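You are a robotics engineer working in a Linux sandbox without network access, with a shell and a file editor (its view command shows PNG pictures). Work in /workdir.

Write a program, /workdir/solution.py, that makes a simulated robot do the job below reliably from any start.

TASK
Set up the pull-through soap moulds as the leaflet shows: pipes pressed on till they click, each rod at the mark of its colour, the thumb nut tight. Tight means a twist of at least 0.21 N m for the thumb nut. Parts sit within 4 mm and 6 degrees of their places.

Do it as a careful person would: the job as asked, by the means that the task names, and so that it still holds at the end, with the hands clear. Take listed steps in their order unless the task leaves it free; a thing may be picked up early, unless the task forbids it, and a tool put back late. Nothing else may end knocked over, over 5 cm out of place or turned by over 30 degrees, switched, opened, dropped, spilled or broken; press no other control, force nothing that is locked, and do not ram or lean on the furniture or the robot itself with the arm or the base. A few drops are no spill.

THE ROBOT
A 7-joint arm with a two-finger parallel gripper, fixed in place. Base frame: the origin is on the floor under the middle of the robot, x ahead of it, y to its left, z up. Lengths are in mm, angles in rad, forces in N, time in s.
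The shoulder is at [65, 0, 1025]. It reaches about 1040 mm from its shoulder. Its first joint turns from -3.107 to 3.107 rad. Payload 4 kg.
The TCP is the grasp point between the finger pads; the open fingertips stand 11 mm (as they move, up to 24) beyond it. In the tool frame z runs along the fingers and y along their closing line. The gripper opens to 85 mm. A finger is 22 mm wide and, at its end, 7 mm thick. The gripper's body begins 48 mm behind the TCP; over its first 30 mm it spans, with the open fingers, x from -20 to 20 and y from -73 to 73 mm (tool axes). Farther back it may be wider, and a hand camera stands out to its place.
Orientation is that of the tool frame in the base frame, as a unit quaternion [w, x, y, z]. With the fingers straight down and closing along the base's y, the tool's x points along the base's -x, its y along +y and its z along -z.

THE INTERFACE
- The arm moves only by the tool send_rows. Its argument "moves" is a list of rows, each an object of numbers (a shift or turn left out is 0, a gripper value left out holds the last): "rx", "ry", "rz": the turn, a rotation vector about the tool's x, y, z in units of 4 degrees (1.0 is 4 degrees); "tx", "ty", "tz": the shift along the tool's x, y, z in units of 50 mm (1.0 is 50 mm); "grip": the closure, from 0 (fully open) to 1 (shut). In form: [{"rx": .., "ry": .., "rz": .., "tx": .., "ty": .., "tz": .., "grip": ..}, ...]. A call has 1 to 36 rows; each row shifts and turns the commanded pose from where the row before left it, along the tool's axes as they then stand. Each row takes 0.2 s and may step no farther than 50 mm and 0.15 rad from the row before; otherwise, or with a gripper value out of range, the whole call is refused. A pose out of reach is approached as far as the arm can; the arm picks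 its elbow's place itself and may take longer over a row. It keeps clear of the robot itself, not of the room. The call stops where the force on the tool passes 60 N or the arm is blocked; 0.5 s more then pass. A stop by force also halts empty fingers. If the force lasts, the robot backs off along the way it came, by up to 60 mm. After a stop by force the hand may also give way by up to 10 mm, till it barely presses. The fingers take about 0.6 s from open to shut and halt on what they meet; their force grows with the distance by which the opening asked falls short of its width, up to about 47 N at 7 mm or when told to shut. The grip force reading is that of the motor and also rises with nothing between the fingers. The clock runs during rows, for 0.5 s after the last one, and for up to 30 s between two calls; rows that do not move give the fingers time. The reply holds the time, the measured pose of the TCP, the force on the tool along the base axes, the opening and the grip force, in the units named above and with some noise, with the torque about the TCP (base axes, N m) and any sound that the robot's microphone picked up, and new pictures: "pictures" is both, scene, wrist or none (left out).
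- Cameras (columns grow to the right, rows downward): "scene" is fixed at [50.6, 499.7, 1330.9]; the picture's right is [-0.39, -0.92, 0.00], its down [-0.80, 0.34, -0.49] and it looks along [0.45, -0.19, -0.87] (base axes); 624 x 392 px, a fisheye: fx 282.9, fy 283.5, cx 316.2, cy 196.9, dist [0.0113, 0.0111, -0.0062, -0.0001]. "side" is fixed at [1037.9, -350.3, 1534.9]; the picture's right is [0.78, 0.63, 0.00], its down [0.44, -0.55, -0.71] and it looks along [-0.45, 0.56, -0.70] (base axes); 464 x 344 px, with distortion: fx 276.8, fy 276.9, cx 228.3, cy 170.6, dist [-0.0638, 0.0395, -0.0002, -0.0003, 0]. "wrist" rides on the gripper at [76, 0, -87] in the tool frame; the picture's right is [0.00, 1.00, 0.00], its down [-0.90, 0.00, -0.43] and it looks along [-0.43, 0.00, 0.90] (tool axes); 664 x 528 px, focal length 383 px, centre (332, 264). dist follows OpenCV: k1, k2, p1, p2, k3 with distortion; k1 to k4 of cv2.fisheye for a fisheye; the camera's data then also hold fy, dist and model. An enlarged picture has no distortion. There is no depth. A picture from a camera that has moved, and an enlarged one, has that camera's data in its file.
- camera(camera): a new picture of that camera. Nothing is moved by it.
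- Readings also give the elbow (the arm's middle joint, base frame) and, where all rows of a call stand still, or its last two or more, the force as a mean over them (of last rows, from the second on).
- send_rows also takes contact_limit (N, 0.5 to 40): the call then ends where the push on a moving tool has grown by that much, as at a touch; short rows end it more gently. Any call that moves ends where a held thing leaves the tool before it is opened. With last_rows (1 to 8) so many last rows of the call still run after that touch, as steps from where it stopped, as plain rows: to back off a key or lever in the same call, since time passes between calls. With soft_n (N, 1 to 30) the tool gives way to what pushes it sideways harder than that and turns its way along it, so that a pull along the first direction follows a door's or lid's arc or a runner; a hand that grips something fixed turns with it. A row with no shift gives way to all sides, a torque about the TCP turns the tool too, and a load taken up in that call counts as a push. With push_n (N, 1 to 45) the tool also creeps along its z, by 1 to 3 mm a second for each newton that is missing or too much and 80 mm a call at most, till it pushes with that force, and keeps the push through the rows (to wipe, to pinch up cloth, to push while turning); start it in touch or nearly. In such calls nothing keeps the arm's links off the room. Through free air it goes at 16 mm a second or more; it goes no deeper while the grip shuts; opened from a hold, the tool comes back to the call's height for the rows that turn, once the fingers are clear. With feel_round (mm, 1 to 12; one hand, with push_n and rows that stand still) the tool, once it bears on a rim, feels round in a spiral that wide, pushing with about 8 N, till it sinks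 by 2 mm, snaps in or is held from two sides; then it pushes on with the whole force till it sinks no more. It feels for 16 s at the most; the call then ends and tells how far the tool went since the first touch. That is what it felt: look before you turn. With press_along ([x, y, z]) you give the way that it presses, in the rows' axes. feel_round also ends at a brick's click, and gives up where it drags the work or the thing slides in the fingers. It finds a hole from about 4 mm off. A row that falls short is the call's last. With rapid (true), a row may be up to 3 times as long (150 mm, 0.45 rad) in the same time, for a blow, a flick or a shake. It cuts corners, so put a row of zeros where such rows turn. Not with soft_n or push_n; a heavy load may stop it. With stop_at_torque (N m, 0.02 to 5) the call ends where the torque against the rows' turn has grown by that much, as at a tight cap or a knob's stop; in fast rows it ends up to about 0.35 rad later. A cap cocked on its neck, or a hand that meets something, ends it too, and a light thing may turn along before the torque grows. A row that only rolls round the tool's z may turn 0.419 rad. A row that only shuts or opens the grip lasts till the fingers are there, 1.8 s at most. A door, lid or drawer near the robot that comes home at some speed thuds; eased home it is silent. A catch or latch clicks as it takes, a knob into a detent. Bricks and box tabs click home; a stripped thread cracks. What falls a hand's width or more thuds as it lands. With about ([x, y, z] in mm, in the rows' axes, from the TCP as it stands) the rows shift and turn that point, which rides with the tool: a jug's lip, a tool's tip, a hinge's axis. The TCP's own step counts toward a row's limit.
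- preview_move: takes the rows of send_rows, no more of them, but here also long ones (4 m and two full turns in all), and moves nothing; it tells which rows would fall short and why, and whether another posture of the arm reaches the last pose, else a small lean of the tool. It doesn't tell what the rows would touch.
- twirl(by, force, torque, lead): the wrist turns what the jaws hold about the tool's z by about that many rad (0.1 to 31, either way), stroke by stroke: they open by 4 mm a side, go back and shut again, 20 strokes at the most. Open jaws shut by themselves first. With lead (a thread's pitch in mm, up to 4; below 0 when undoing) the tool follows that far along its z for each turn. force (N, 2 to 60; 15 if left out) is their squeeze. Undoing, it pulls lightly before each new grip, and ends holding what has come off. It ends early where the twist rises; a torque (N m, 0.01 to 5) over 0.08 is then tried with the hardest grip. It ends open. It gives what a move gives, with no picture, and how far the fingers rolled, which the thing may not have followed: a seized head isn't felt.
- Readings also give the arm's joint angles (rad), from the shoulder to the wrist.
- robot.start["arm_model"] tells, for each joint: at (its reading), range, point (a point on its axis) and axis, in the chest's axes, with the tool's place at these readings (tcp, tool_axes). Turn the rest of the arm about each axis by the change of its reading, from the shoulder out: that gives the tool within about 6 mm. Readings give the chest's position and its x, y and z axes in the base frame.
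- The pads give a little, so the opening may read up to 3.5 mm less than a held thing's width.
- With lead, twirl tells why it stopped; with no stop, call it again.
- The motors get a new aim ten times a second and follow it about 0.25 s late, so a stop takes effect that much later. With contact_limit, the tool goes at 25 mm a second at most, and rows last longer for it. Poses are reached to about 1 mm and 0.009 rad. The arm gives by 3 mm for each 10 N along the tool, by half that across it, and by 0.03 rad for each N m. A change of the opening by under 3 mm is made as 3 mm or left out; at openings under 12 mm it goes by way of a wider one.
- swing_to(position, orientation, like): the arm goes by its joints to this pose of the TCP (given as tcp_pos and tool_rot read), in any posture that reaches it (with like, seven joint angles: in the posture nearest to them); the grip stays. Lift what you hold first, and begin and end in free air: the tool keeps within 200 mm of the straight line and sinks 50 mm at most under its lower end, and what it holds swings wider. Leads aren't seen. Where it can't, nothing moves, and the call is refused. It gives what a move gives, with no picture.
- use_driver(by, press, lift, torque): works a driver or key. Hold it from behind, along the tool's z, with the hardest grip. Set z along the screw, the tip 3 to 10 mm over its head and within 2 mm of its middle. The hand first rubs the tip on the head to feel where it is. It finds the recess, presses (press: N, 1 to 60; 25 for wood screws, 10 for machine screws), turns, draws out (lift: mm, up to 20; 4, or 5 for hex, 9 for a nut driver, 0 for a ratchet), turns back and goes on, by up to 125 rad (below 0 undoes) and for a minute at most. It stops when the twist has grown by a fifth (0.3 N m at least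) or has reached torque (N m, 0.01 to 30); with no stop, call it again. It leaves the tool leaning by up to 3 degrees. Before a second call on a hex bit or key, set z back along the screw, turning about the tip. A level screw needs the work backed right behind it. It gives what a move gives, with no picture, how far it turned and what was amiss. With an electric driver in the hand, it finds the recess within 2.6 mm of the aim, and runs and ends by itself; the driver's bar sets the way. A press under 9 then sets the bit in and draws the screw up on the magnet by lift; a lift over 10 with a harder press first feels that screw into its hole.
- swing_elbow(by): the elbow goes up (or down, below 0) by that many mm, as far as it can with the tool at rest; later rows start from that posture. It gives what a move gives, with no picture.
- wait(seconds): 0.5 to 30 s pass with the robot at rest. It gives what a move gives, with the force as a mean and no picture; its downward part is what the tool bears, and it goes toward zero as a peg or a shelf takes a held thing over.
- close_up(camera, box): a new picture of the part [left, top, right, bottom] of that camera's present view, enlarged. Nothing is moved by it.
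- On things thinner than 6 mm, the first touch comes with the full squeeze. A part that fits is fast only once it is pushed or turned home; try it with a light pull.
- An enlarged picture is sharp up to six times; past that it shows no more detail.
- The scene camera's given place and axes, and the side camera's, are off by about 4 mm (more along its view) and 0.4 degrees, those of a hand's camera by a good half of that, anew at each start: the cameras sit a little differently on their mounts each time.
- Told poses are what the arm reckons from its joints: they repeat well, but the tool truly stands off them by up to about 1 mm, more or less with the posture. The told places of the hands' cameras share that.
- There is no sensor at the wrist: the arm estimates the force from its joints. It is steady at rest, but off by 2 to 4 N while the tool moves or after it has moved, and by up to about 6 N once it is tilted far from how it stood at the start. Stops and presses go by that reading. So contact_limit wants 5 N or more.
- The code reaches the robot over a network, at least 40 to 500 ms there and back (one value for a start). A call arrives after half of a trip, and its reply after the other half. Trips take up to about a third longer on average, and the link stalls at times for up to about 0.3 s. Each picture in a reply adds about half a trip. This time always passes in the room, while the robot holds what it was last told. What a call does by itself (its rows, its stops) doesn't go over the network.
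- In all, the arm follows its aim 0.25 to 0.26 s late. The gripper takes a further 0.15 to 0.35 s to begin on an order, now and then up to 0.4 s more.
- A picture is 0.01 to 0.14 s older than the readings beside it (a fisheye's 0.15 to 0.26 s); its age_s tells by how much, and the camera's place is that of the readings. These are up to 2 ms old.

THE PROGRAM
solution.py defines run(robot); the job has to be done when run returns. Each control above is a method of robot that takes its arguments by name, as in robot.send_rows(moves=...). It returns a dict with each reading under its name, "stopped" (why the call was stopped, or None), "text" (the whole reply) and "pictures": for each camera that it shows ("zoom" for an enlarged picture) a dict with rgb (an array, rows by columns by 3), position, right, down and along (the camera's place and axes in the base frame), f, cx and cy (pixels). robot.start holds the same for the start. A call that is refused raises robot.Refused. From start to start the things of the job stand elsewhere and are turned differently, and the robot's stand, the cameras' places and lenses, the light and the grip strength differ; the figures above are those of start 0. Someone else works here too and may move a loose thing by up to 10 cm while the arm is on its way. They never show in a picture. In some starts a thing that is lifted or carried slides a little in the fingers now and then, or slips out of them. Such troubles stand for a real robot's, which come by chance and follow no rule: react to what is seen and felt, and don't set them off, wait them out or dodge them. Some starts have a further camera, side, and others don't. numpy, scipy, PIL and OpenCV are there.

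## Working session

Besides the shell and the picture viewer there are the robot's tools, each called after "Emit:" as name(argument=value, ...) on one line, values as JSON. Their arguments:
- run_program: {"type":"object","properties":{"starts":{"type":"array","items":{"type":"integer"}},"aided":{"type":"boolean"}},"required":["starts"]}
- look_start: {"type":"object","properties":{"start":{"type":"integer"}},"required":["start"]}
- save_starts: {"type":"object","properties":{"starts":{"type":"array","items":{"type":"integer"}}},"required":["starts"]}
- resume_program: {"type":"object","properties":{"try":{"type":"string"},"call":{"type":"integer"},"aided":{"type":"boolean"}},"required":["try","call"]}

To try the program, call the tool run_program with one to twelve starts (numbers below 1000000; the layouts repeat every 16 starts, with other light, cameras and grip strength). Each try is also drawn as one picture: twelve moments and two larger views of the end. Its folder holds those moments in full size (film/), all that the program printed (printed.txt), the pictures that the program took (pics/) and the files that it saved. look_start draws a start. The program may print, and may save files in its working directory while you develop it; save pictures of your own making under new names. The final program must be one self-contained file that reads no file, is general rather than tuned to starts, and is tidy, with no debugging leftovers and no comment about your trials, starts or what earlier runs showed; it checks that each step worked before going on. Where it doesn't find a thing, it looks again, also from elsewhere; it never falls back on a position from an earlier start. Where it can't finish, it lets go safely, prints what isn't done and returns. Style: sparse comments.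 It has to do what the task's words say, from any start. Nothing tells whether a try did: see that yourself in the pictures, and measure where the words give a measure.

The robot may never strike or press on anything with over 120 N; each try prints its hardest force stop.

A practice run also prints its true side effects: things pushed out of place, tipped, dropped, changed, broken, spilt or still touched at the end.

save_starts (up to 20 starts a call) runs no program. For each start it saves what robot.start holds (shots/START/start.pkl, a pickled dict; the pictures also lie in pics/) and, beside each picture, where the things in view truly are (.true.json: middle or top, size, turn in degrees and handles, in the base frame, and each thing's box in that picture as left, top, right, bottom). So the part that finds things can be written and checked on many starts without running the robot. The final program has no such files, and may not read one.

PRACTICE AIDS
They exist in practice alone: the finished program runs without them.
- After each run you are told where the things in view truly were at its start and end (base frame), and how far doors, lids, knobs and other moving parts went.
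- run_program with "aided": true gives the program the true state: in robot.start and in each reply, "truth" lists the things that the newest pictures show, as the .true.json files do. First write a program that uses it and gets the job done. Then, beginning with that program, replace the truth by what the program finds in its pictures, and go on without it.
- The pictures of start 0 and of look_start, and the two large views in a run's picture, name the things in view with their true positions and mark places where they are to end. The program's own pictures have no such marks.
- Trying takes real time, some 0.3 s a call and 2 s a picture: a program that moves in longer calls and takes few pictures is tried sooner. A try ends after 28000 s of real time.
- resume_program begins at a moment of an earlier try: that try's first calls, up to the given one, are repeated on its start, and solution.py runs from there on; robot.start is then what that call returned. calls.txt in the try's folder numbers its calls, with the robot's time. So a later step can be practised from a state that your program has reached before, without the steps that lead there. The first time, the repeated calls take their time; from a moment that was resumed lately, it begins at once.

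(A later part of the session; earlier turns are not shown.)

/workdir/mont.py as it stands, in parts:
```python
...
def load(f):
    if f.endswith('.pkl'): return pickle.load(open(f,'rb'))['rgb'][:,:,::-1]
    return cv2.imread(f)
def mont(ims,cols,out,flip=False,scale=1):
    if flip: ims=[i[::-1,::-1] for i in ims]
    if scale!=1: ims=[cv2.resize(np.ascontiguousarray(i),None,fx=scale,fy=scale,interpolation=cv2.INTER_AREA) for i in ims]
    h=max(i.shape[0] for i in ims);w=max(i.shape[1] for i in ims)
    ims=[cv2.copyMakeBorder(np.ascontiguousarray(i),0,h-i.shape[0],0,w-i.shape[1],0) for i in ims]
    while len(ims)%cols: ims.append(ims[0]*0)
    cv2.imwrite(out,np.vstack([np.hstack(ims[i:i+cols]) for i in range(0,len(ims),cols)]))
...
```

View /workdir/v/a.png

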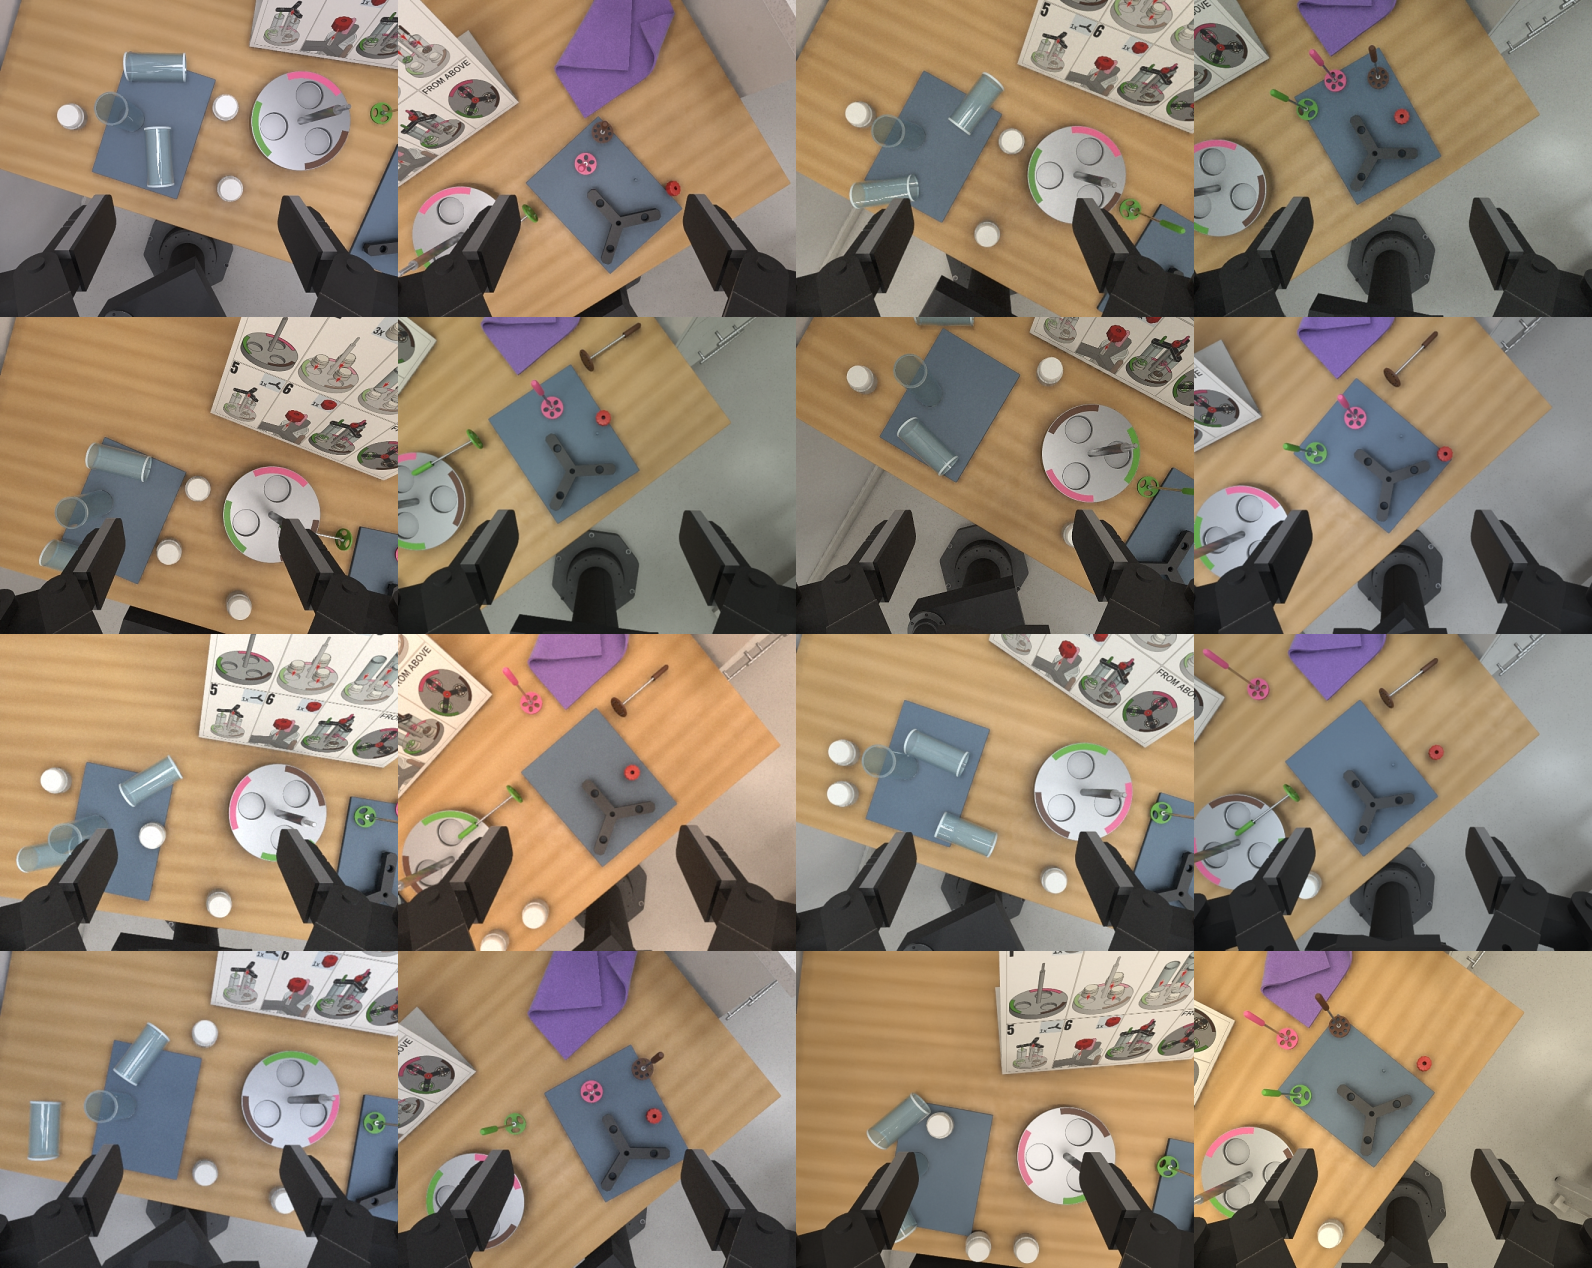

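```bash
cd /workdir && ls && cat src/a_shapes.py
```

```text
c1.py
data
devlib.py
e1.py
e2.py
e3.py
e4.py
g1.py
g2.py
g3.py
g4.py
geo.py
mk.sh
mont.py
pics
runs
shots
solution.py
src
start0
truth_util.py
v
"""Sets up the pull-through soap moulds: bungs, pipes, rods, yoke, thumb nut.

Lengths are in mm. A pose is a 4x4 matrix. A part's frame has its origin in the
middle of its underside and z along its axis, as it stands in the finished mould.
"""
import itertools
from dataclasses import dataclass, field

import cv2
import numpy as np
from numpy.linalg import inv, norm
from scipy.spatial.transform import Rotation

UP = np.array([0.0, 0.0, 1.0])
THIRDS = np.radians([0, 120, 240])
COLOURS = ("brown", "pink", "green")

BENCH_GUESS = 740.0
BOARD = 8.0
STAND_TOP, SOCKET_FLOOR, SOCKET_RING = 24.0, 16.0, 58.0
SHOULDER_Z, STUD_TOP, PITCH = 155.0, 183.0, 1.25
LEAFLET_LEAN = np.radians(27)


class Trouble(Exception):
    """A step did not work out."""


# ---------------------------------------------------------------- poses

def pose(turn=None, at=(0, 0, 0)):
    out = np.eye(4)
    if turn is not None:
        out[:3, :3] = turn
    out[:3, 3] = at
    return out


def shift(x=0.0, y=0.0, z=0.0):
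    return pose(at=(x, y, z))


def spin(axis, angle):
    i, j = {"x": (1, 2), "y": (2, 0), "z": (0, 1)}[axis]
    out = np.eye(4)
    out[i, i] = out[j, j] = np.cos(angle)
    out[j, i], out[i, j] = np.sin(angle), -np.sin(angle)
    return out


def apply(frame, points):
    return np.asarray(points, float) @ frame[:3, :3].T + frame[:3, 3]


def unit(v):
    return v / (norm(v, axis=-1, keepdims=True) + 1e-12)


def heading(angle):
    return np.stack([np.cos(angle), np.sin(angle), np.zeros_like(angle)], -1)


def rotvec(turn):
    return Rotation.from_matrix(turn).as_rotvec()


def turn_of(vector):
    return Rotation.from_rotvec(vector).as_matrix()


def blend(a, b, share):
    turn = a[:3, :3] @ turn_of(share * rotvec(a[:3, :3].T @ b[:3, :3]))
    return pose(turn, a[:3, 3] + share * (b[:3, 3] - a[:3, 3]))


def tilt(frame):
    return np.degrees(np.arccos(np.clip(frame[2, 2], -1, 1)))


def levelled(frame):
    """The frame turned the shortest way till its z points up."""
    axis = unit(np.cross(frame[:3, 2], UP))
    return pose(turn_of(axis * np.radians(tilt(frame))) @ frame[:3, :3], frame[:3, 3])


# ---------------------------------------------------------------- solids

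def cylinder(radius, z0, z1, x=0.0, y=0.0):
    """A solid: middle, half sizes, turn about z, and whether it is round."""
    return [x, y, (z0 + z1) / 2, radius, radius, (z1 - z0) / 2, 0, 1]


def box(x0, x1, y0, y1, z0, z1, angle=0.0):
    middle = apply(spin("z", angle), [(x0 + x1) / 2, (y0 + y1) / 2, (z0 + z1) / 2])
    return [*middle, abs(x1 - x0) / 2, abs(y1 - y0) / 2, abs(z1 - z0) / 2, angle, 0]


def in_axes_of(solids, v):
    c, s = np.cos(solids[:, 6]), np.sin(solids[:, 6])
    return v[..., 0] * c + v[..., 1] * s, v[..., 1] * c - v[..., 0] * s, v[..., 2] + 0 * c


def distance(solids, points):
    """The least signed distance of the points from the solids."""
    if not len(points):
        return np.inf
    x, y, z = in_axes_of(solids, points[:, None] - solids[:, :3])
    is_round = solids[:, 7] > 0
    gaps = np.stack([np.where(is_round, np.hypot(x, y), abs(x)) - solids[:, 3],
                     np.where(is_round, -1e3, abs(y) - solids[:, 4]), abs(z) - solids[:, 5]])
    return float((norm(np.maximum(gaps, 0), axis=0) + np.minimum(gaps.max(0), 0)).min())


def shadowed(solids, points, eye, inset=0.5):
    """Which points the solids hide from the eye."""
    start = in_axes_of(solids, points[:, None] - solids[:, :3])
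    way = [w + 1e-9 for w in in_axes_of(solids, (eye - points)[:, None])]
    half = solids[:, 3:6].T - inset
    ends = np.sort([[(k * h - s) / w for s, w, h in zip(start, way, half)] for k in (-1, 1)], 0)
    enter, leave = ends[0].max(0), ends[1].min(0)
    a, b = way[0] ** 2 + way[1] ** 2, start[0] * way[0] + start[1] * way[1]
    root = np.sqrt(np.maximum(b * b - a * (start[0] ** 2 + start[1] ** 2 - half[0] ** 2), 0))
    is_round = solids[:, 7] > 0
    enter = np.where(is_round, np.maximum(enter, (-b - root) / a), enter)
    leave = np.where(is_round, np.minimum(leave, (-b + root) / a), leave)
    return (np.maximum(enter, 0) < np.minimum(leave, 1)).any(1)


def skin(solids, step=8.0):
    """Points spread over the surfaces of the solids."""
    out = []
    for *middle, hx, hy, hz, angle, is_round in solids:
        xs, ys, zs = (np.linspace(-h, h, int(2 * h / step) + 2) for h in (hx, hy, hz))
        grid = np.stack(np.meshgrid(xs, ys, zs), -1).reshape(-1, 3)
        if is_round:
            ring = hx * heading(np.linspace(0, 2 * np.pi, int(8 * hx / step) + 5)[:-1])
            caps = grid[(abs(grid[:, 2]) == hz) & (norm(grid[:, :2], axis=1) < hx)]
            grid = np.vstack([caps] + [ring + UP * z for z in zs])
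        else:
            grid = grid[(abs(grid) == (hx, hy, hz)).any(1)]
        out.append(apply(shift(*middle) @ spin("z", angle), grid))
    return np.vstack(out)


SOLIDS = {kind: np.array(solids, float) for kind, solids in {
    "stand": [cylinder(106, 0, SOCKET_FLOOR), cylinder(8, SOCKET_FLOOR, SHOULDER_Z),
              cylinder(4, SHOULDER_Z, STUD_TOP), cylinder(106, SOCKET_FLOOR, STAND_TOP)],
    "bung": [cylinder(28, 0, 18), cylinder(24.7, 18, 27), cylinder(22, 27, 30)],
    "pipe": [cylinder(28, 0, 120)],
    "rod": [cylinder(24, 0, 4), cylinder(2.5, 4, 104), cylinder(6, 104, 145), cylinder(3, 145, 149)],
    "yoke": [box(0, 92, -12, 12, 0, 12, a) for a in THIRDS],
    "nut": [cylinder(9, 0, 7), cylinder(16, 7, 20)],
    "leaflet": [box(-210, 210, -297, 0, -3, 0)],
}.items()}
SKINS = {kind: skin(solids, 16 if kind == "leaflet" else 8) for kind, solids in SOLIDS.items()}


@dataclass(eq=False)
class Thing:
    kind: str
    frame: np.ndarray
    colour: str = ""
    fitted: bool = False
    score: float = 0.0
    tries: dict = field(default_factory=dict)

    @property
    def name(self):
        return f"{self.colour} {self.kind}".strip()

    @property
    def middle(self):
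        points = SKINS[self.kind]
        if self.kind == "leaflet":
            return apply(self.frame, points.mean(0))
        return apply(self.frame, UP * (30 if self.kind == "stand" else points[:, 2].max() / 2))

    def cloud(self):
        return apply(self.frame, SKINS[self.kind])


# ---------------------------------------------------------------- the hand

FULL_OPEN = 85.0


def fingertip(opening):
    """How far the fingertips stand beyond the TCP."""
    return np.sqrt(57.15 ** 2 - (opening / 2 - 6) ** 2) - 32.6


def hand_solids(opening):
    y, tip = opening / 2, fingertip(opening)
    solids = []
    for side in (-1, 1):
        solids += [box(-11, 11, side * y, side * (y + 8), tip - 14, tip),
                   box(-11, 11, side * y, side * (y + 14), tip - 38, tip - 14),
                   box(-16, 16, side * (y - 3), side * (y + 26), tip - 50, tip - 38),
                   box(-20, 20, side * (y * 0.6 - 3), side * (y * 0.6 + 48), tip - 64, tip - 50)]
    solids += [box(-20, 20, -63 - y / 4, 63 + y / 4, -92, -48), cylinder(38, -310, -92),
               box(-54, -33, -20, 20, -120, -80), box(35, 98, -22, 22, -122, -76),
               box(30, 75, -47, 47, -160, -132)]
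    return np.array(solids, float)


def corners(solids):
    return skin(solids, 1e3)
```

```bash
cd /workdir && cat src/b_arm.py && cat e4.py && cat geo.py && cat mont.py
```

```text
# ---------------------------------------------------------------- kinematics

SHOULDER = np.array([60.0, 0.0, 1025.0])
UPPER_ARM, FOREARM, HAND = 420.8, 314.3, 309.5
REACH = 722.0
JOINT_ROOM = np.array([2.9, 2.05, 2.9, 2.42, 2.9, 1.93, 2.85])
SWIVELS = np.array([0, -0.2, 0.2, -0.4, 0.4, -0.6, 0.6, -0.8, 0.8])
OWN_BODY = np.array([cylinder(25, 700, 1500, -60, 170), box(-50, 25, 100, 240, 1475, 1535),
                     box(-120, 160, -130, 220, 600, 745)], float)
OWN_COLUMN = np.array([cylinder(55, 740, 1090, *SHOULDER[:2])], float)


def bearing(point):
    return np.arctan2(point[1] - SHOULDER[1], point[0] - SHOULDER[0])


def radius_of(point):
    return norm(np.asarray(point)[:2] - SHOULDER[:2])


def forward(q):
    """The tool's pose, and points along the arm from the shoulder to the TCP."""
    upper = shift(*SHOULDER) @ spin("z", q[0]) @ spin("y", q[1]) @ shift(z=UPPER_ARM)
    lower = upper @ spin("z", -q[2]) @ spin("y", q[3]) @ shift(z=FOREARM)
    tool = lower @ spin("z", -q[4]) @ spin("y", q[5]) @ spin("z", np.pi - q[6]) @ shift(z=HAND)
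    joints = [SHOULDER, upper[:3, 3], lower[:3, 3], tool[:3, 3]]
    return tool, np.vstack([np.linspace(a, b, 7) for a, b in zip(joints, joints[1:])])


def clear_of_itself(q):
    spine = forward(q)[1]
    return (distance(OWN_BODY[:2], spine) > 80 and distance(OWN_BODY[2:], spine) > 40
            and distance(OWN_COLUMN, spine[14:]) > 75)


def roll_pitch_roll(m):
    first = np.arctan2(m[1, 2], m[0, 2])
    for a in (first, first - np.copysign(np.pi, first)):
        rest = spin("z", -a)[:3, :3] @ m[:3, :3]
        yield a, np.arctan2(rest[0, 2], rest[2, 2]), np.arctan2(rest[1, 0], rest[1, 1])


def postures(tool):
    """Joint angles that reach the pose, those with the elbow highest first."""
    wrist = tool[:3, 3] - HAND * tool[:3, 2] - SHOULDER
    span = norm(wrist)
    if not 280 < span < REACH:
        return
    elbow = np.arccos((span ** 2 - UPPER_ARM ** 2 - FOREARM ** 2) / (2 * UPPER_ARM * FOREARM))
    pitch = (np.arctan2(norm(wrist[:2]), wrist[2])
             - np.arctan2(FOREARM * np.sin(elbow), UPPER_ARM + FOREARM * np.cos(elbow)))
    upright = spin("z", np.arctan2(wrist[1], wrist[0])) @ spin("y", pitch)
    for swivel in SWIVELS:
        upper = pose(turn_of(wrist / span * swivel)) @ upright
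        a, b, c = min(roll_pitch_roll(upper), key=lambda e: abs(e[2]))
        rest = (upper @ spin("y", elbow))[:3, :3].T @ tool[:3, :3] * (-1, -1, 1)
        for d, e, f in sorted(roll_pitch_roll(rest), key=lambda e: abs(e[0])):
            q = np.array([a, b, -c, elbow, -d, e, -f])
            if (abs(q) < JOINT_ROOM).all() and abs(e) > 0.2 and abs(d) < 2.2 and clear_of_itself(q):
                yield q


def posture(tool):
    return next(postures(tool), None)


def within_reach(tool):
    """The pose, drawn level towards the robot as far as its reach asks."""
    wrist = tool[:3, 3] - HAND * tool[:3, 2] - SHOULDER
    room = np.sqrt(max((REACH - 4) ** 2 - wrist[2] ** 2, 0))
    return shift(*(-unit(wrist[:2]) * max(norm(wrist[:2]) - room, 0))) @ tool


def hand_pose(at, azimuth, lean, roll=0.0):
    """Fingers down and leaning outward; with no roll the camera is on the outer side."""
    return (shift(*at) @ spin("z", azimuth) @ spin("y", -np.radians(lean))
            @ spin("z", np.radians(roll)) @ spin("x", np.pi))


# ---------------------------------------------------------------- the room

class Room:
    """What is known to stand on and around the bench."""

    def __init__(self):
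        self.level = BENCH_GUESS
        self.things = []
        self.walls = np.zeros((0, 3))
        self.bare = np.zeros((0, 3))

    def all_of(self, kind):
        return [t for t in self.things if t.kind == kind]

    def obstacles(self, but=()):
        return np.vstack([self.walls] + [t.cloud() for t in self.things if t not in but])

    def clearance(self, tool, opening, cloud, load=None):
        """How far the hand, and a load (kind, pose in the hand), keep from the cloud."""
        solids = hand_solids(opening)
        local = apply(inv(tool), cloud)
        local = local[(abs(local - (20, 0, -60)) < (190, 150, 280)).all(1)]
        gap = distance(solids, local[(abs(local - (20, 0, -140)) < (115, 110, 200)).all(1)])
        if load:
            gap = min(gap, distance(SOLIDS[load[0]], apply(inv(load[1]), local)))
        return gap

    def headroom(self, tool, opening, load=None):
        points = corners(hand_solids(opening))
        if load:
            points = np.vstack([points, apply(load[1], SKINS[load[0]])])
        return apply(tool, points)[:, 2].min() - self.level


# ---------------------------------------------------------------- the arm

class Arm:
    """Moves the robot, and keeps track of its aim and of what it holds."""

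    def __init__(self, robot, room):
        self.robot, self.room = robot, room
        self.held, self.in_hand = None, None
        self.note(robot.start)
        self.aim = self.tool.copy()

    def note(self, reply):
        w, x, y, z = reply["tool_rot"]
        self.tool = pose(Rotation.from_quat([x, y, z, w]).as_matrix(), reply["tcp_pos"])
        self.joints = np.array(reply["joint angles"])
        self.opening = reply["grip_width"]
        self.force = np.array(reply["wrist_force"])
        self.torque = np.array(reply["wrist_torque"])
        self.reply = reply
        return reply

    @property
    def load(self):
        return (self.held.kind, self.in_hand) if self.held else None

    def rows(self, moves, **options):
        return self.note(self.robot.send_rows(moves=moves, pictures="none", **options))

    def line(self, goal, step=30.0, **options):
        """Goes straight to the pose; tells whether it got there."""
        start = self.aim
        way, turn = goal[:3, 3] - start[:3, 3], rotvec(start[:3, :3].T @ goal[:3, :3])
        count = int(np.clip(np.ceil(max(norm(way) / step, norm(turn) / 0.1)), 1, 36))
        keys = ("tx", "ty", "tz", "rx", "ry", "rz")
        moves = []
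        for k in range(count):
            along = blend(start, goal, k / count)[:3, :3].T @ way / 50
            moves.append(dict(zip(keys, (np.r_[along, np.degrees(turn) / 4] / count).tolist())))
        reply = self.rows(moves, **options)
        if "out of reach" in reply["text"]:
            self.aim = self.tool.copy()
            return False
        if reply["stopped"]:
            share = (self.tool[:3, 3] - start[:3, 3]) @ way / (way @ way + 1e-9)
            self.aim = blend(start, goal, share) if norm(way) > 1 else self.tool.copy()
            return False
        self.aim = goal
        return True

    def grip(self, opening):
        closure = float(np.clip(1 - opening / FULL_OPEN, 0, 1))
        return self.rows([{"grip": closure}])

    def swing(self, goal, q):
        x, y, z, w = Rotation.from_matrix(goal[:3, :3]).as_quat().tolist()
        try:
            reply = self.robot.swing_to(position=goal[:3, 3].tolist(), orientation=[w, x, y, z],
                                        like=q.tolist())
        except self.robot.Refused:
            return False
        self.note(reply)
        self.aim = self.tool.copy() if reply["stopped"] else goal
        if reply["stopped"]:
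            raise Trouble(f"the arm was stopped on its way: {reply['stopped']}")
        return True

    def passable(self, tools, cloud, margin):
        room = self.room
        return all(room.headroom(t, self.opening, self.load) > margin
                   and room.clearance(t, self.opening, cloud, self.load) > margin for t in tools)

    def swing_is_clear(self, start, end, cloud):
        qs = np.linspace(start, end, int(abs(end - start).max() / 0.07) + 3)
        if not all(clear_of_itself(q) for q in qs[2:]):
            return False
        tools = [forward(q)[0] for q in qs]
        path = np.array([t[:3, 3] for t in tools])
        if min(path[0, 2], path[-1, 2]) - path[:, 2].min() > 30:
            return False
        if norm(path - np.linspace(path[0], path[-1], len(path)), axis=1).max() > 170:
            return False
        return self.passable(tools, cloud, 18)

    def routes(self, goal):
        """Ways to the pose: (lift, postures to swing through, pose above the goal)."""
        room = self.room
        cloud = room.obstacles(but=[self.held])
        for height in (0, 120, 170, 215, 290):
            lift, above = (t if height == 0 else within_reach(
                shift(z=max(height - room.headroom(t, self.opening, self.load), 0)) @ t)
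                for t in (self.aim, goal))
            first = self.joints
            if norm(lift - self.aim) > 1:
                first = min(postures(lift), key=lambda q: norm(q - self.joints), default=None)
            if first is None or not self.passable(
                    [blend(goal, above, s) for s in np.linspace(0.2, 1, 5)], cloud, 4):
                continue
            for last in itertools.islice(postures(above), 3):
                middle = (first + last) / 2
                for via in ([], [middle], [middle - (0, 0.3, 0, -0.2, 0, -0.1, 0)],
                            [middle + (0, 0.25, 0, -0.3, 0, 0.05, 0)]):
                    stops = [first, *via, last]
                    if all(self.swing_is_clear(a, b, cloud) for a, b in zip(stops, stops[1:])):
                        yield lift, stops[1:], above
                        break

    def travel(self, goal):
        """Goes to the pose through free air."""
        for _ in range(2):
            for lift, stops, above in itertools.islice(self.routes(goal), 4):
                if norm(lift - self.aim) > 1 and not self.line(lift):
                    break
                poses = [forward(q)[0] for q in stops[:-1]] + [above]
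                if all(self.swing(t, q) for t, q in zip(poses, stops)):
                    if norm(goal - above) < 1 or self.line(goal):
                        return
                    break
        raise Trouble("found no way for the arm")

import pickle
def run(robot):
    room=Room();a=Arm(robot,room);D=dict(start=robot.start,views=[]);T={}
    w=robot.start['pictures']['wrist']
    mount=inv(a.tool)@pose(np.c_[w['right'],w['down'],w['along']],w['position'])
    def note(r):
        for t in r.get('truth',[]): T[(t['name'],tuple(t['centre']))]=t
    def snap(tag,pt=None,size=None):
        if pt is None: r=robot.camera(camera='wrist');pic=r['pictures']['wrist']
        else:
            d=apply(inv(a.tool@mount),pt);u=383*d[0]/d[2]+332;v=383*d[1]/d[2]+264;h=size*383/d[2]/2;w=h*664/528
            r=robot.close_up(camera='wrist',box=[int(max(0,u-w)),int(max(0,v-h)),int(min(664,u+w)),int(min(528,v+h))]);pic=r['pictures']['zoom']
        note(r);D['views'].append(dict(pic,tag=tag,tool=a.tool,pt=pt,w=a.opening))
    def go(t):
        if posture(t) is None: return False
        try: a.travel(t);return True
        except Trouble as e: print(e,t[:3,3].round());return False
    note(robot.start)
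    st=[t for t in robot.start['truth'] if t['name']=='column stand'][0]['centre']
    a.line(shift(z=1130-a.aim[2,3])@a.aim)
    az0=bearing(st)
    for d in [63,42,21,0,-21,-42,-63]:
        az=az0+np.radians(d)
        if go(hand_pose(SHOULDER*[1,1,0]+470*heading(az)+UP*1150,az,24)): snap('survey')
        else: print('no survey',d)
    def look(c,lean,roll,dist):
        t=hand_pose(c,bearing(c),lean,roll);return shift(*(c-apply(t@mount,[0,0,dist])))@t
    c=np.array([st[0],st[1],790.])
    for fwd,roll in [(0,-110),(25,-90),(25,0),(40,0),(25,90),(0,110)]:
        if go(look(c,fwd,roll,370)): snap('cal',c,290)
        else: print('no cal',fwd,roll)
    rs=np.random.RandomState(int(a.reply['t']*10))
    for t in sorted(T.values(),key=lambda t:-bearing(t['centre'])):
        if 'board' in t['name'] or 'stand' in t['name'] or 'leaf' in t['name']: continue
        c=np.array(t['centre'])
        for k in range(50):
            g=look(c,rs.uniform(0,50),rs.uniform(-100,100),330+k)
            if g[2,3]>985 and go(g):
                snap(t['name'],c,130 if t['size'][2]<40 and t['size'][0]<60 else 210);break
    D['truth']=list(T.values());pickle.dump(D,open('data.pkl','wb'))
import numpy as np,cv2,pickle
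from scipy.optimize import least_squares
from scipy.ndimage import map_coordinates
from scipy.spatial.transform import Rotation as Rot
np.set_printoptions(precision=2,suppress=True,linewidth=160)
class V:
    def __init__(s,f):
        p=pickle.load(open(f,'rb'));s.rgb=p['rgb'];s.p=np.array(p['position']);s.R=Rot.from_matrix(np.c_[p['right'],p['down'],p['along']]).as_matrix()
        s.f=p['f'];s.c=np.array([p['cx'],p['cy']])-.5;s.im=cv2.GaussianBlur(s.rgb.astype(np.float32),(0,0),.8);s.pic=p
    def proj(s,P):
        q=(P-s.p)@s.R;return q[...,:2]/q[...,2:]*s.f+s.c
    def ray(s,u,v): return s.R@np.array([(u-s.c[0])/s.f,(v-s.c[1])/s.f,1])
    def onz(s,u,v,z,flip=True):
        if flip: u=s.rgb.shape[1]-1-u;v=s.rgb.shape[0]-1-v
        r=s.ray(u,v);return s.p+r*(z-s.p[2])/r[2]
def circ(c,r,z,a0=-180,a1=180,n=60,ref=0):
    a=np.radians(np.linspace(a0,a1,n))+ref
    return np.c_[c[0]+r*np.cos(a),c[1]+r*np.sin(a),np.full(n,z)]
def side(c,r,z0,z1,cam,n=12):
    d=cam[:2]-c[:2];a=np.arctan2(d[1],d[0]);b=np.arccos(r/np.linalg.norm(d))
    return [np.c_[np.full(n,c[0]+r*np.cos(a+k*b)),np.full(n,c[1]+r*np.sin(a+k*b)),np.linspace(z0,z1,n)] for k in(-1,1)]
def fit(views,model,x,fixed=(),ws=(8,5,3,2,2,1.5)):
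    keys=[k for k in x if k not in fixed];x=dict(x)
    for w in ws:
        obs=[]
        for i,v in enumerate(views):
            cur=[v.proj(c) for c in model(x,v,i)]
            uv=np.vstack(cur);t=np.vstack([np.gradient(c,axis=0) for c in cur]);n=t[:,::-1]*[1,-1];n/=np.linalg.norm(n,axis=1)[:,None]
            s=np.arange(-w-1,w+1.01,.25);q=uv[:,None]+s[None,:,None]*n[:,None]
            pr=np.stack([map_coordinates(v.im[...,c],[q[...,1],q[...,0]],order=3,mode='nearest',prefilter=False) for c in range(3)],-1)
            g=np.linalg.norm(pr[:,8:]-pr[:,:-8],axis=-1);k=g.argmax(1);d=s[4:-4][k];ok=(k>0)&(k<g.shape[1]-1)&(g.max(1)>4)&(uv>2).all(1)&(uv<[660,524]).all(1)
            obs.append((uv+d[:,None]*n,n,ok))
        def res(z):
            y=dict(x,**dict(zip(keys,z)))
            return np.concatenate([(((v.proj(np.vstack(model(y,v,i)))-o)*n).sum(1))[ok] for i,(v,(o,n,ok)) in enumerate(zip(views,obs))]+[(z-np.array([x[k] for k in keys]))*.05])
        r=least_squares(res,[x[k] for k in keys],loss='cauchy',f_scale=max(.4,w/4));x.update(zip(keys,r.x))
    print({k:round(float(v),2) for k,v in x.items()},'mad',np.median(abs(r.fun)).round(2))
    return x
def draw(views,model,x):
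    out=[]
    for i,v in enumerate(views):
        im=v.rgb[:,:,::-1].copy()
        for c in model(x,v,i):
            for u in v.proj(c)[::2]: cv2.circle(im,tuple(int(a*16) for a in u),14,(255,0,0),-1,cv2.LINE_AA,4)
        out.append(im)
    return out
import sys,pickle,cv2,numpy as np
def load(f):
    if f.endswith('.pkl'): return pickle.load(open(f,'rb'))['rgb'][:,:,::-1]
    return cv2.imread(f)
def mont(ims,cols,out,flip=False,scale=1):
    if flip: ims=[i[::-1,::-1] for i in ims]
    if scale!=1: ims=[cv2.resize(np.ascontiguousarray(i),None,fx=scale,fy=scale,interpolation=cv2.INTER_AREA) for i in ims]
    h=max(i.shape[0] for i in ims);w=max(i.shape[1] for i in ims)
    ims=[cv2.copyMakeBorder(np.ascontiguousarray(i),0,h-i.shape[0],0,w-i.shape[1],0) for i in ims]
    while len(ims)%cols: ims.append(ims[0]*0)
    cv2.imwrite(out,np.vstack([np.hstack(ims[i:i+cols]) for i in range(0,len(ims),cols)]))
if __name__=='__main__':
    a=sys.argv[1:]
    mont([load(f) for f in a[4:]],int(a[1]),a[0],int(a[2]),float(a[3]))
```

```bash
cd /workdir && cat > dv.py <<'E'
import pickle,sys,numpy as np,cv2
from mont import mont
D=pickle.load(open(f'data/{sys.argv[1]}.pkl','rb'))
tag=sys.argv[2]
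vs=[v for v in D['views'] if (v['tag']==tag if tag in('survey','cal') else v['tag'] not in ('survey','cal'))]
mont([v['rgb'][:,:,::-1] for v in vs],int(sys.argv[3]),'v/dv.png',False,float(sys.argv[4]))
print([v['tag'] for v in vs])
for t in D['truth']: print(t)
E
python dv.py 17 survey 3 1
```

```text
['survey', 'survey', 'survey', 'survey', 'survey', 'survey', 'survey']
{'name': 'column stand', 'centre': [490.0, 79.0, 832.0], 'size': [212.0, 212.0, 183.0], 'yaw': -98.0, 'tilt': 0, 'foot_top_z': [740.0, 923.0]}
{'name': 'pipe bung', 'centre': [442.0, 557.0, 755.0], 'size': [56.0, 56.0, 30.0], 'yaw': -86.0, 'tilt': 0, 'foot_top_z': [740.0, 770.0]}
{'name': 'pipe bung', 'centre': [322.0, 195.0, 755.0], 'size': [56.0, 56.0, 30.0], 'yaw': 173.0, 'tilt': 0, 'foot_top_z': [740.0, 770.0]}
{'name': 'pipe bung', 'centre': [398.0, 288.0, 763.0], 'size': [56.0, 56.0, 30.0], 'yaw': 79.0, 'tilt': 0, 'foot_top_z': [748.0, 778.0]}
{'name': 'pink pull rod', 'centre': [481.0, -228.0, 822.0], 'size': [48.0, 48.0, 149.0], 'yaw': 36.0, 'tilt': 0, 'foot_top_z': [748.0, 897.0]}
{'name': 'green pull rod', 'centre': [443.0, 0.0, 770.0], 'size': [48.0, 48.0, 149.0], 'yaw': -31.0, 'tilt': 85, 'foot_top_z': [737.0, 803.0]}
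{'name': 'brown pull rod', 'centre': [520.0, -296.0, 822.0], 'size': [48.0, 48.0, 149.0], 'yaw': -89.0, 'tilt': 0, 'foot_top_z': [748.0, 897.0]}
{'name': 'three-armed yoke', 'centre': [355.0, -218.0, 764.0], 'size': [165.0, 145.0, 12.0], 'yaw': -79.0, 'tilt': 0, 'foot_top_z': [758.0, 770.0]}
{'name': 'clear pipe', 'centre': [313.0, 494.0, 772.0], 'size': [56.0, 56.0, 120.0], 'yaw': 159.0, 'tilt': 94, 'foot_top_z': [740.0, 804.0]}
{'name': 'clear pipe', 'centre': [396.0, 425.0, 808.0], 'size': [56.0, 56.0, 120.0], 'yaw': -90.0, 'tilt': 0, 'foot_top_z': [748.0, 868.0]}
{'name': 'clear pipe', 'centre': [597.0, 483.0, 768.0], 'size': [56.0, 56.0, 120.0], 'yaw': -154.0, 'tilt': 90, 'foot_top_z': [740.0, 796.0]}
{'name': 'thumb nut', 'centre': [333.0, -362.0, 753.0], 'size': [33.0, 33.0, 20.0], 'yaw': -80.0, 'tilt': 32, 'foot_top_z': [735.0, 772.0]}
{'name': 'pipe board', 'centre': [396.0, 375.0, 744.0], 'size': [200.0, 280.0, 8.0], 'yaw': -90.0, 'tilt': 0, 'foot_top_z': [740.0, 748.0]}
{'name': 'pull-through mould leaflet', 'centre': [759.0, 41.0, 873.0], 'size': [420.0, 193.0, 265.0], 'yaw': -87.0, 'tilt': 0, 'foot_top_z': [740.0, 1005.0]}
{'name': 'pull rod board', 'centre': [398.0, -226.0, 749.0], 'size': [220.0, 280.0, 18.0], 'yaw': -79.0, 'tilt': 0, 'foot_top_z': [740.0, 758.0]}
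{'name': 'face cloth', 'centre': [690.0, -439.0, 747.0], 'corners': [[684.0, -278.0, 747.0], [567.0, -280.0, 743.0], [669.0, -569.0, 746.0], [846.0, -577.0, 764.0]], 'top_z': 766.0, 'own_corners': [[679.0, -490.0, 748.0], [846.0, -577.0, 764.0], [604.0, -415.0, 748.0], [567.0, -280.0, 743.0]], 'lies_open': 0.61}
```

View /workdir/v/dv.png

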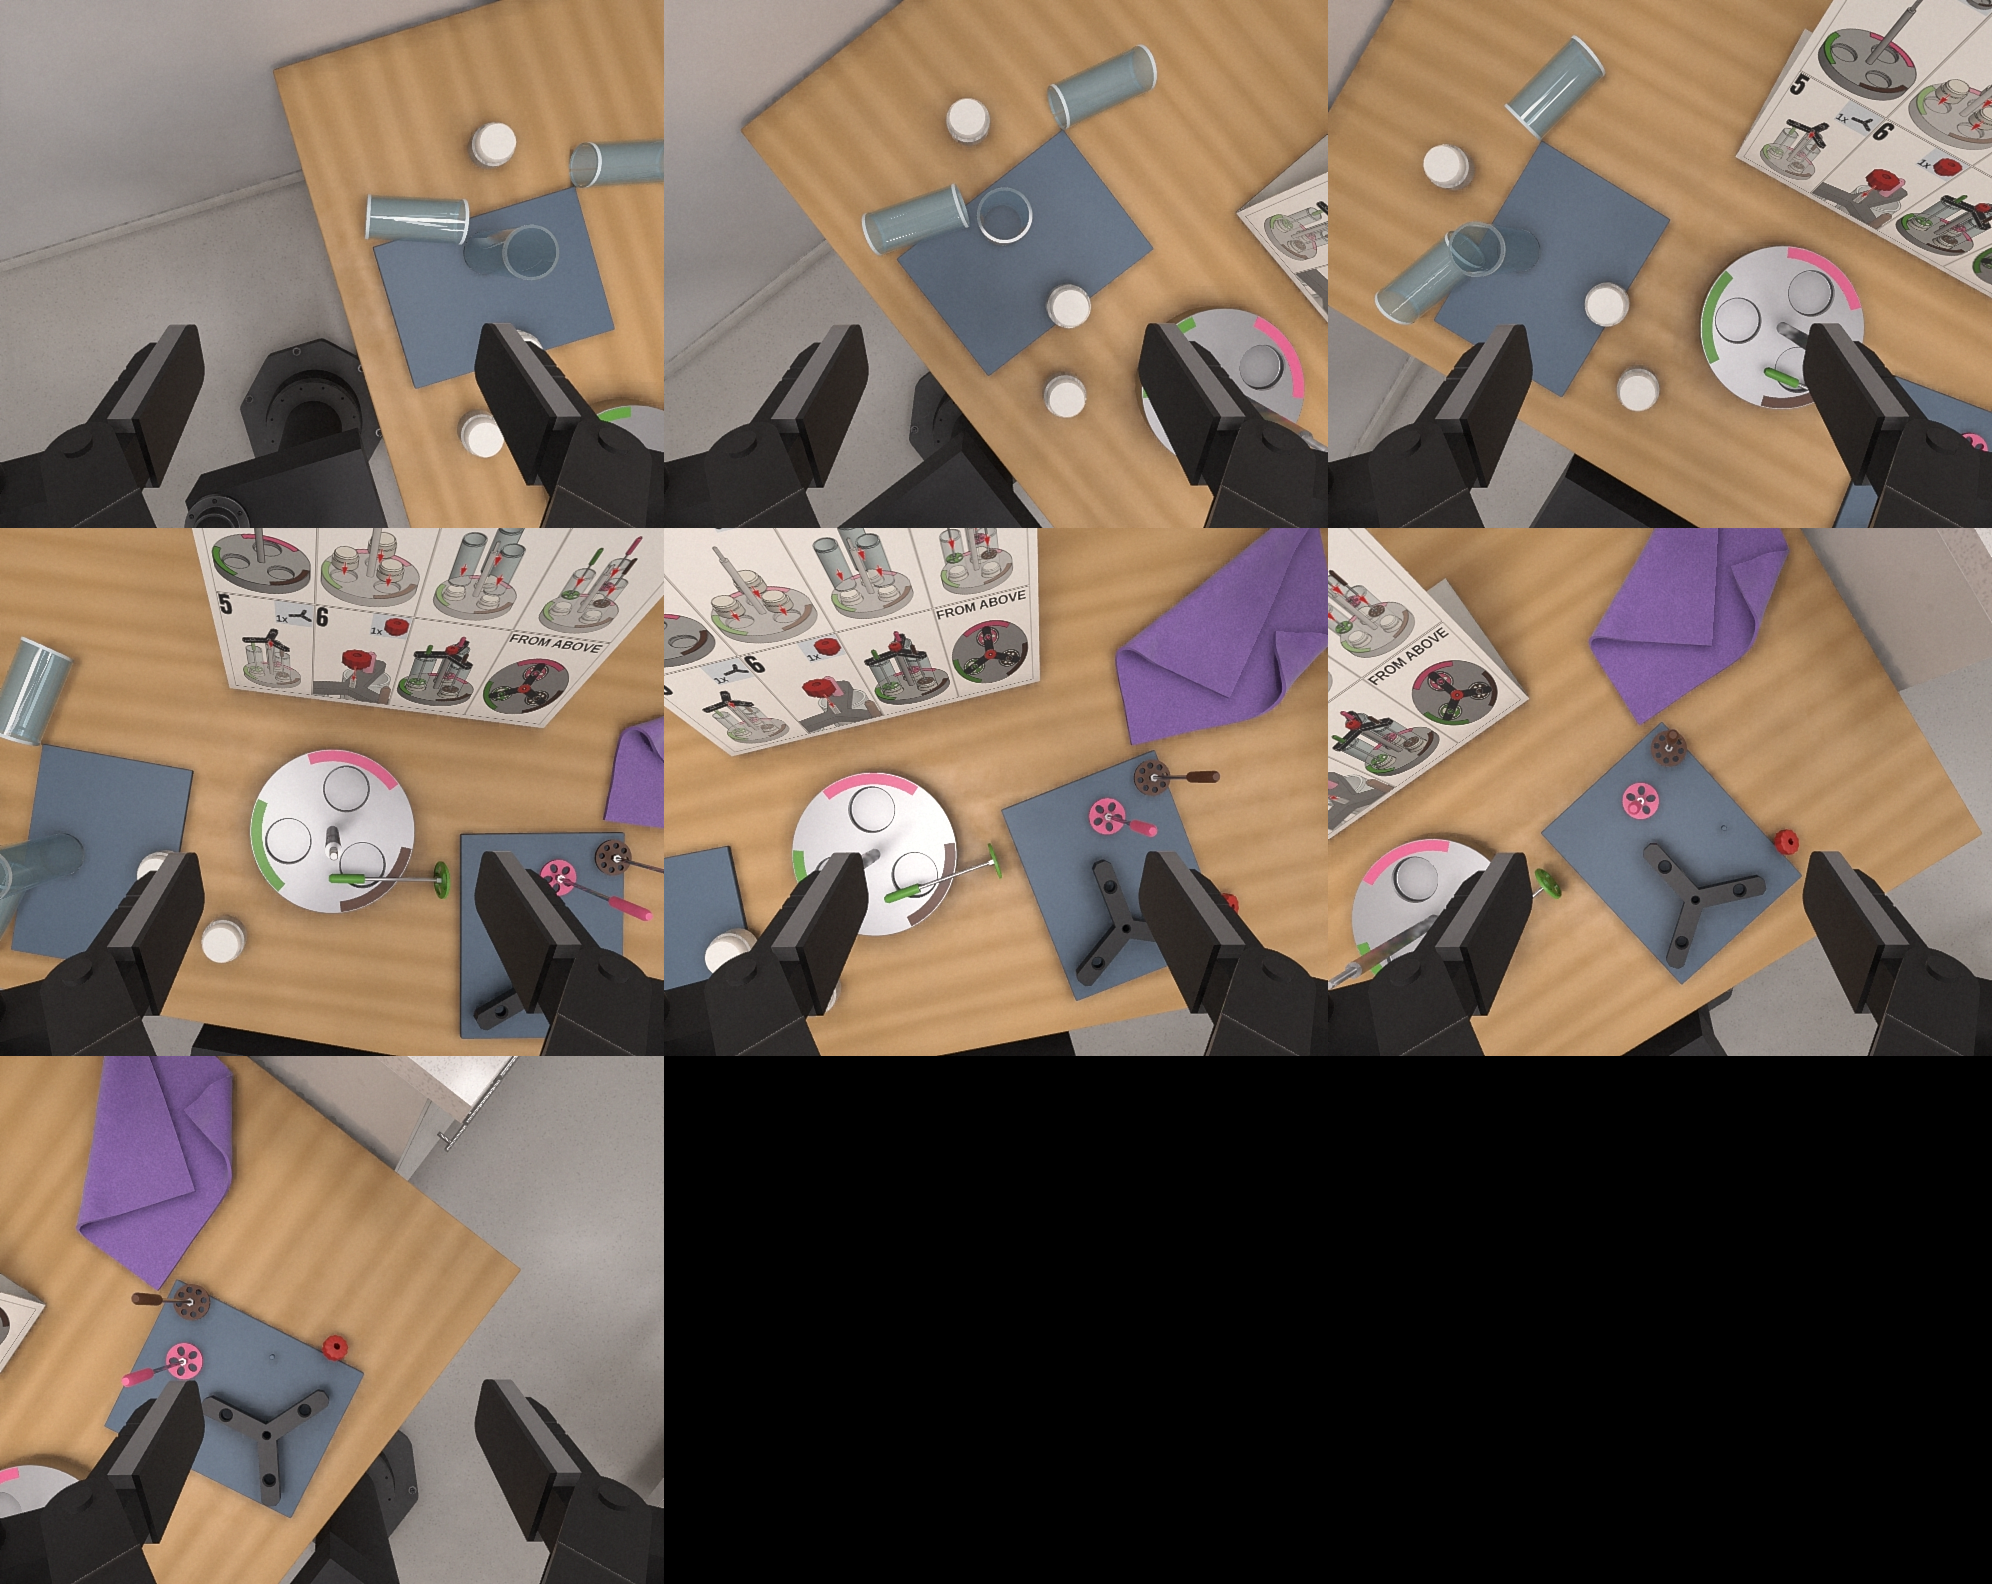

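```bash
cd /workdir && python dv.py 17 close 4 0.75 | head -1
```

```text
['clear pipe', 'pipe bung', 'clear pipe', 'clear pipe', 'pipe bung', 'pipe bung', 'green pull rod', 'pink pull rod', 'brown pull rod', 'three-armed yoke', 'thumb nut']
```

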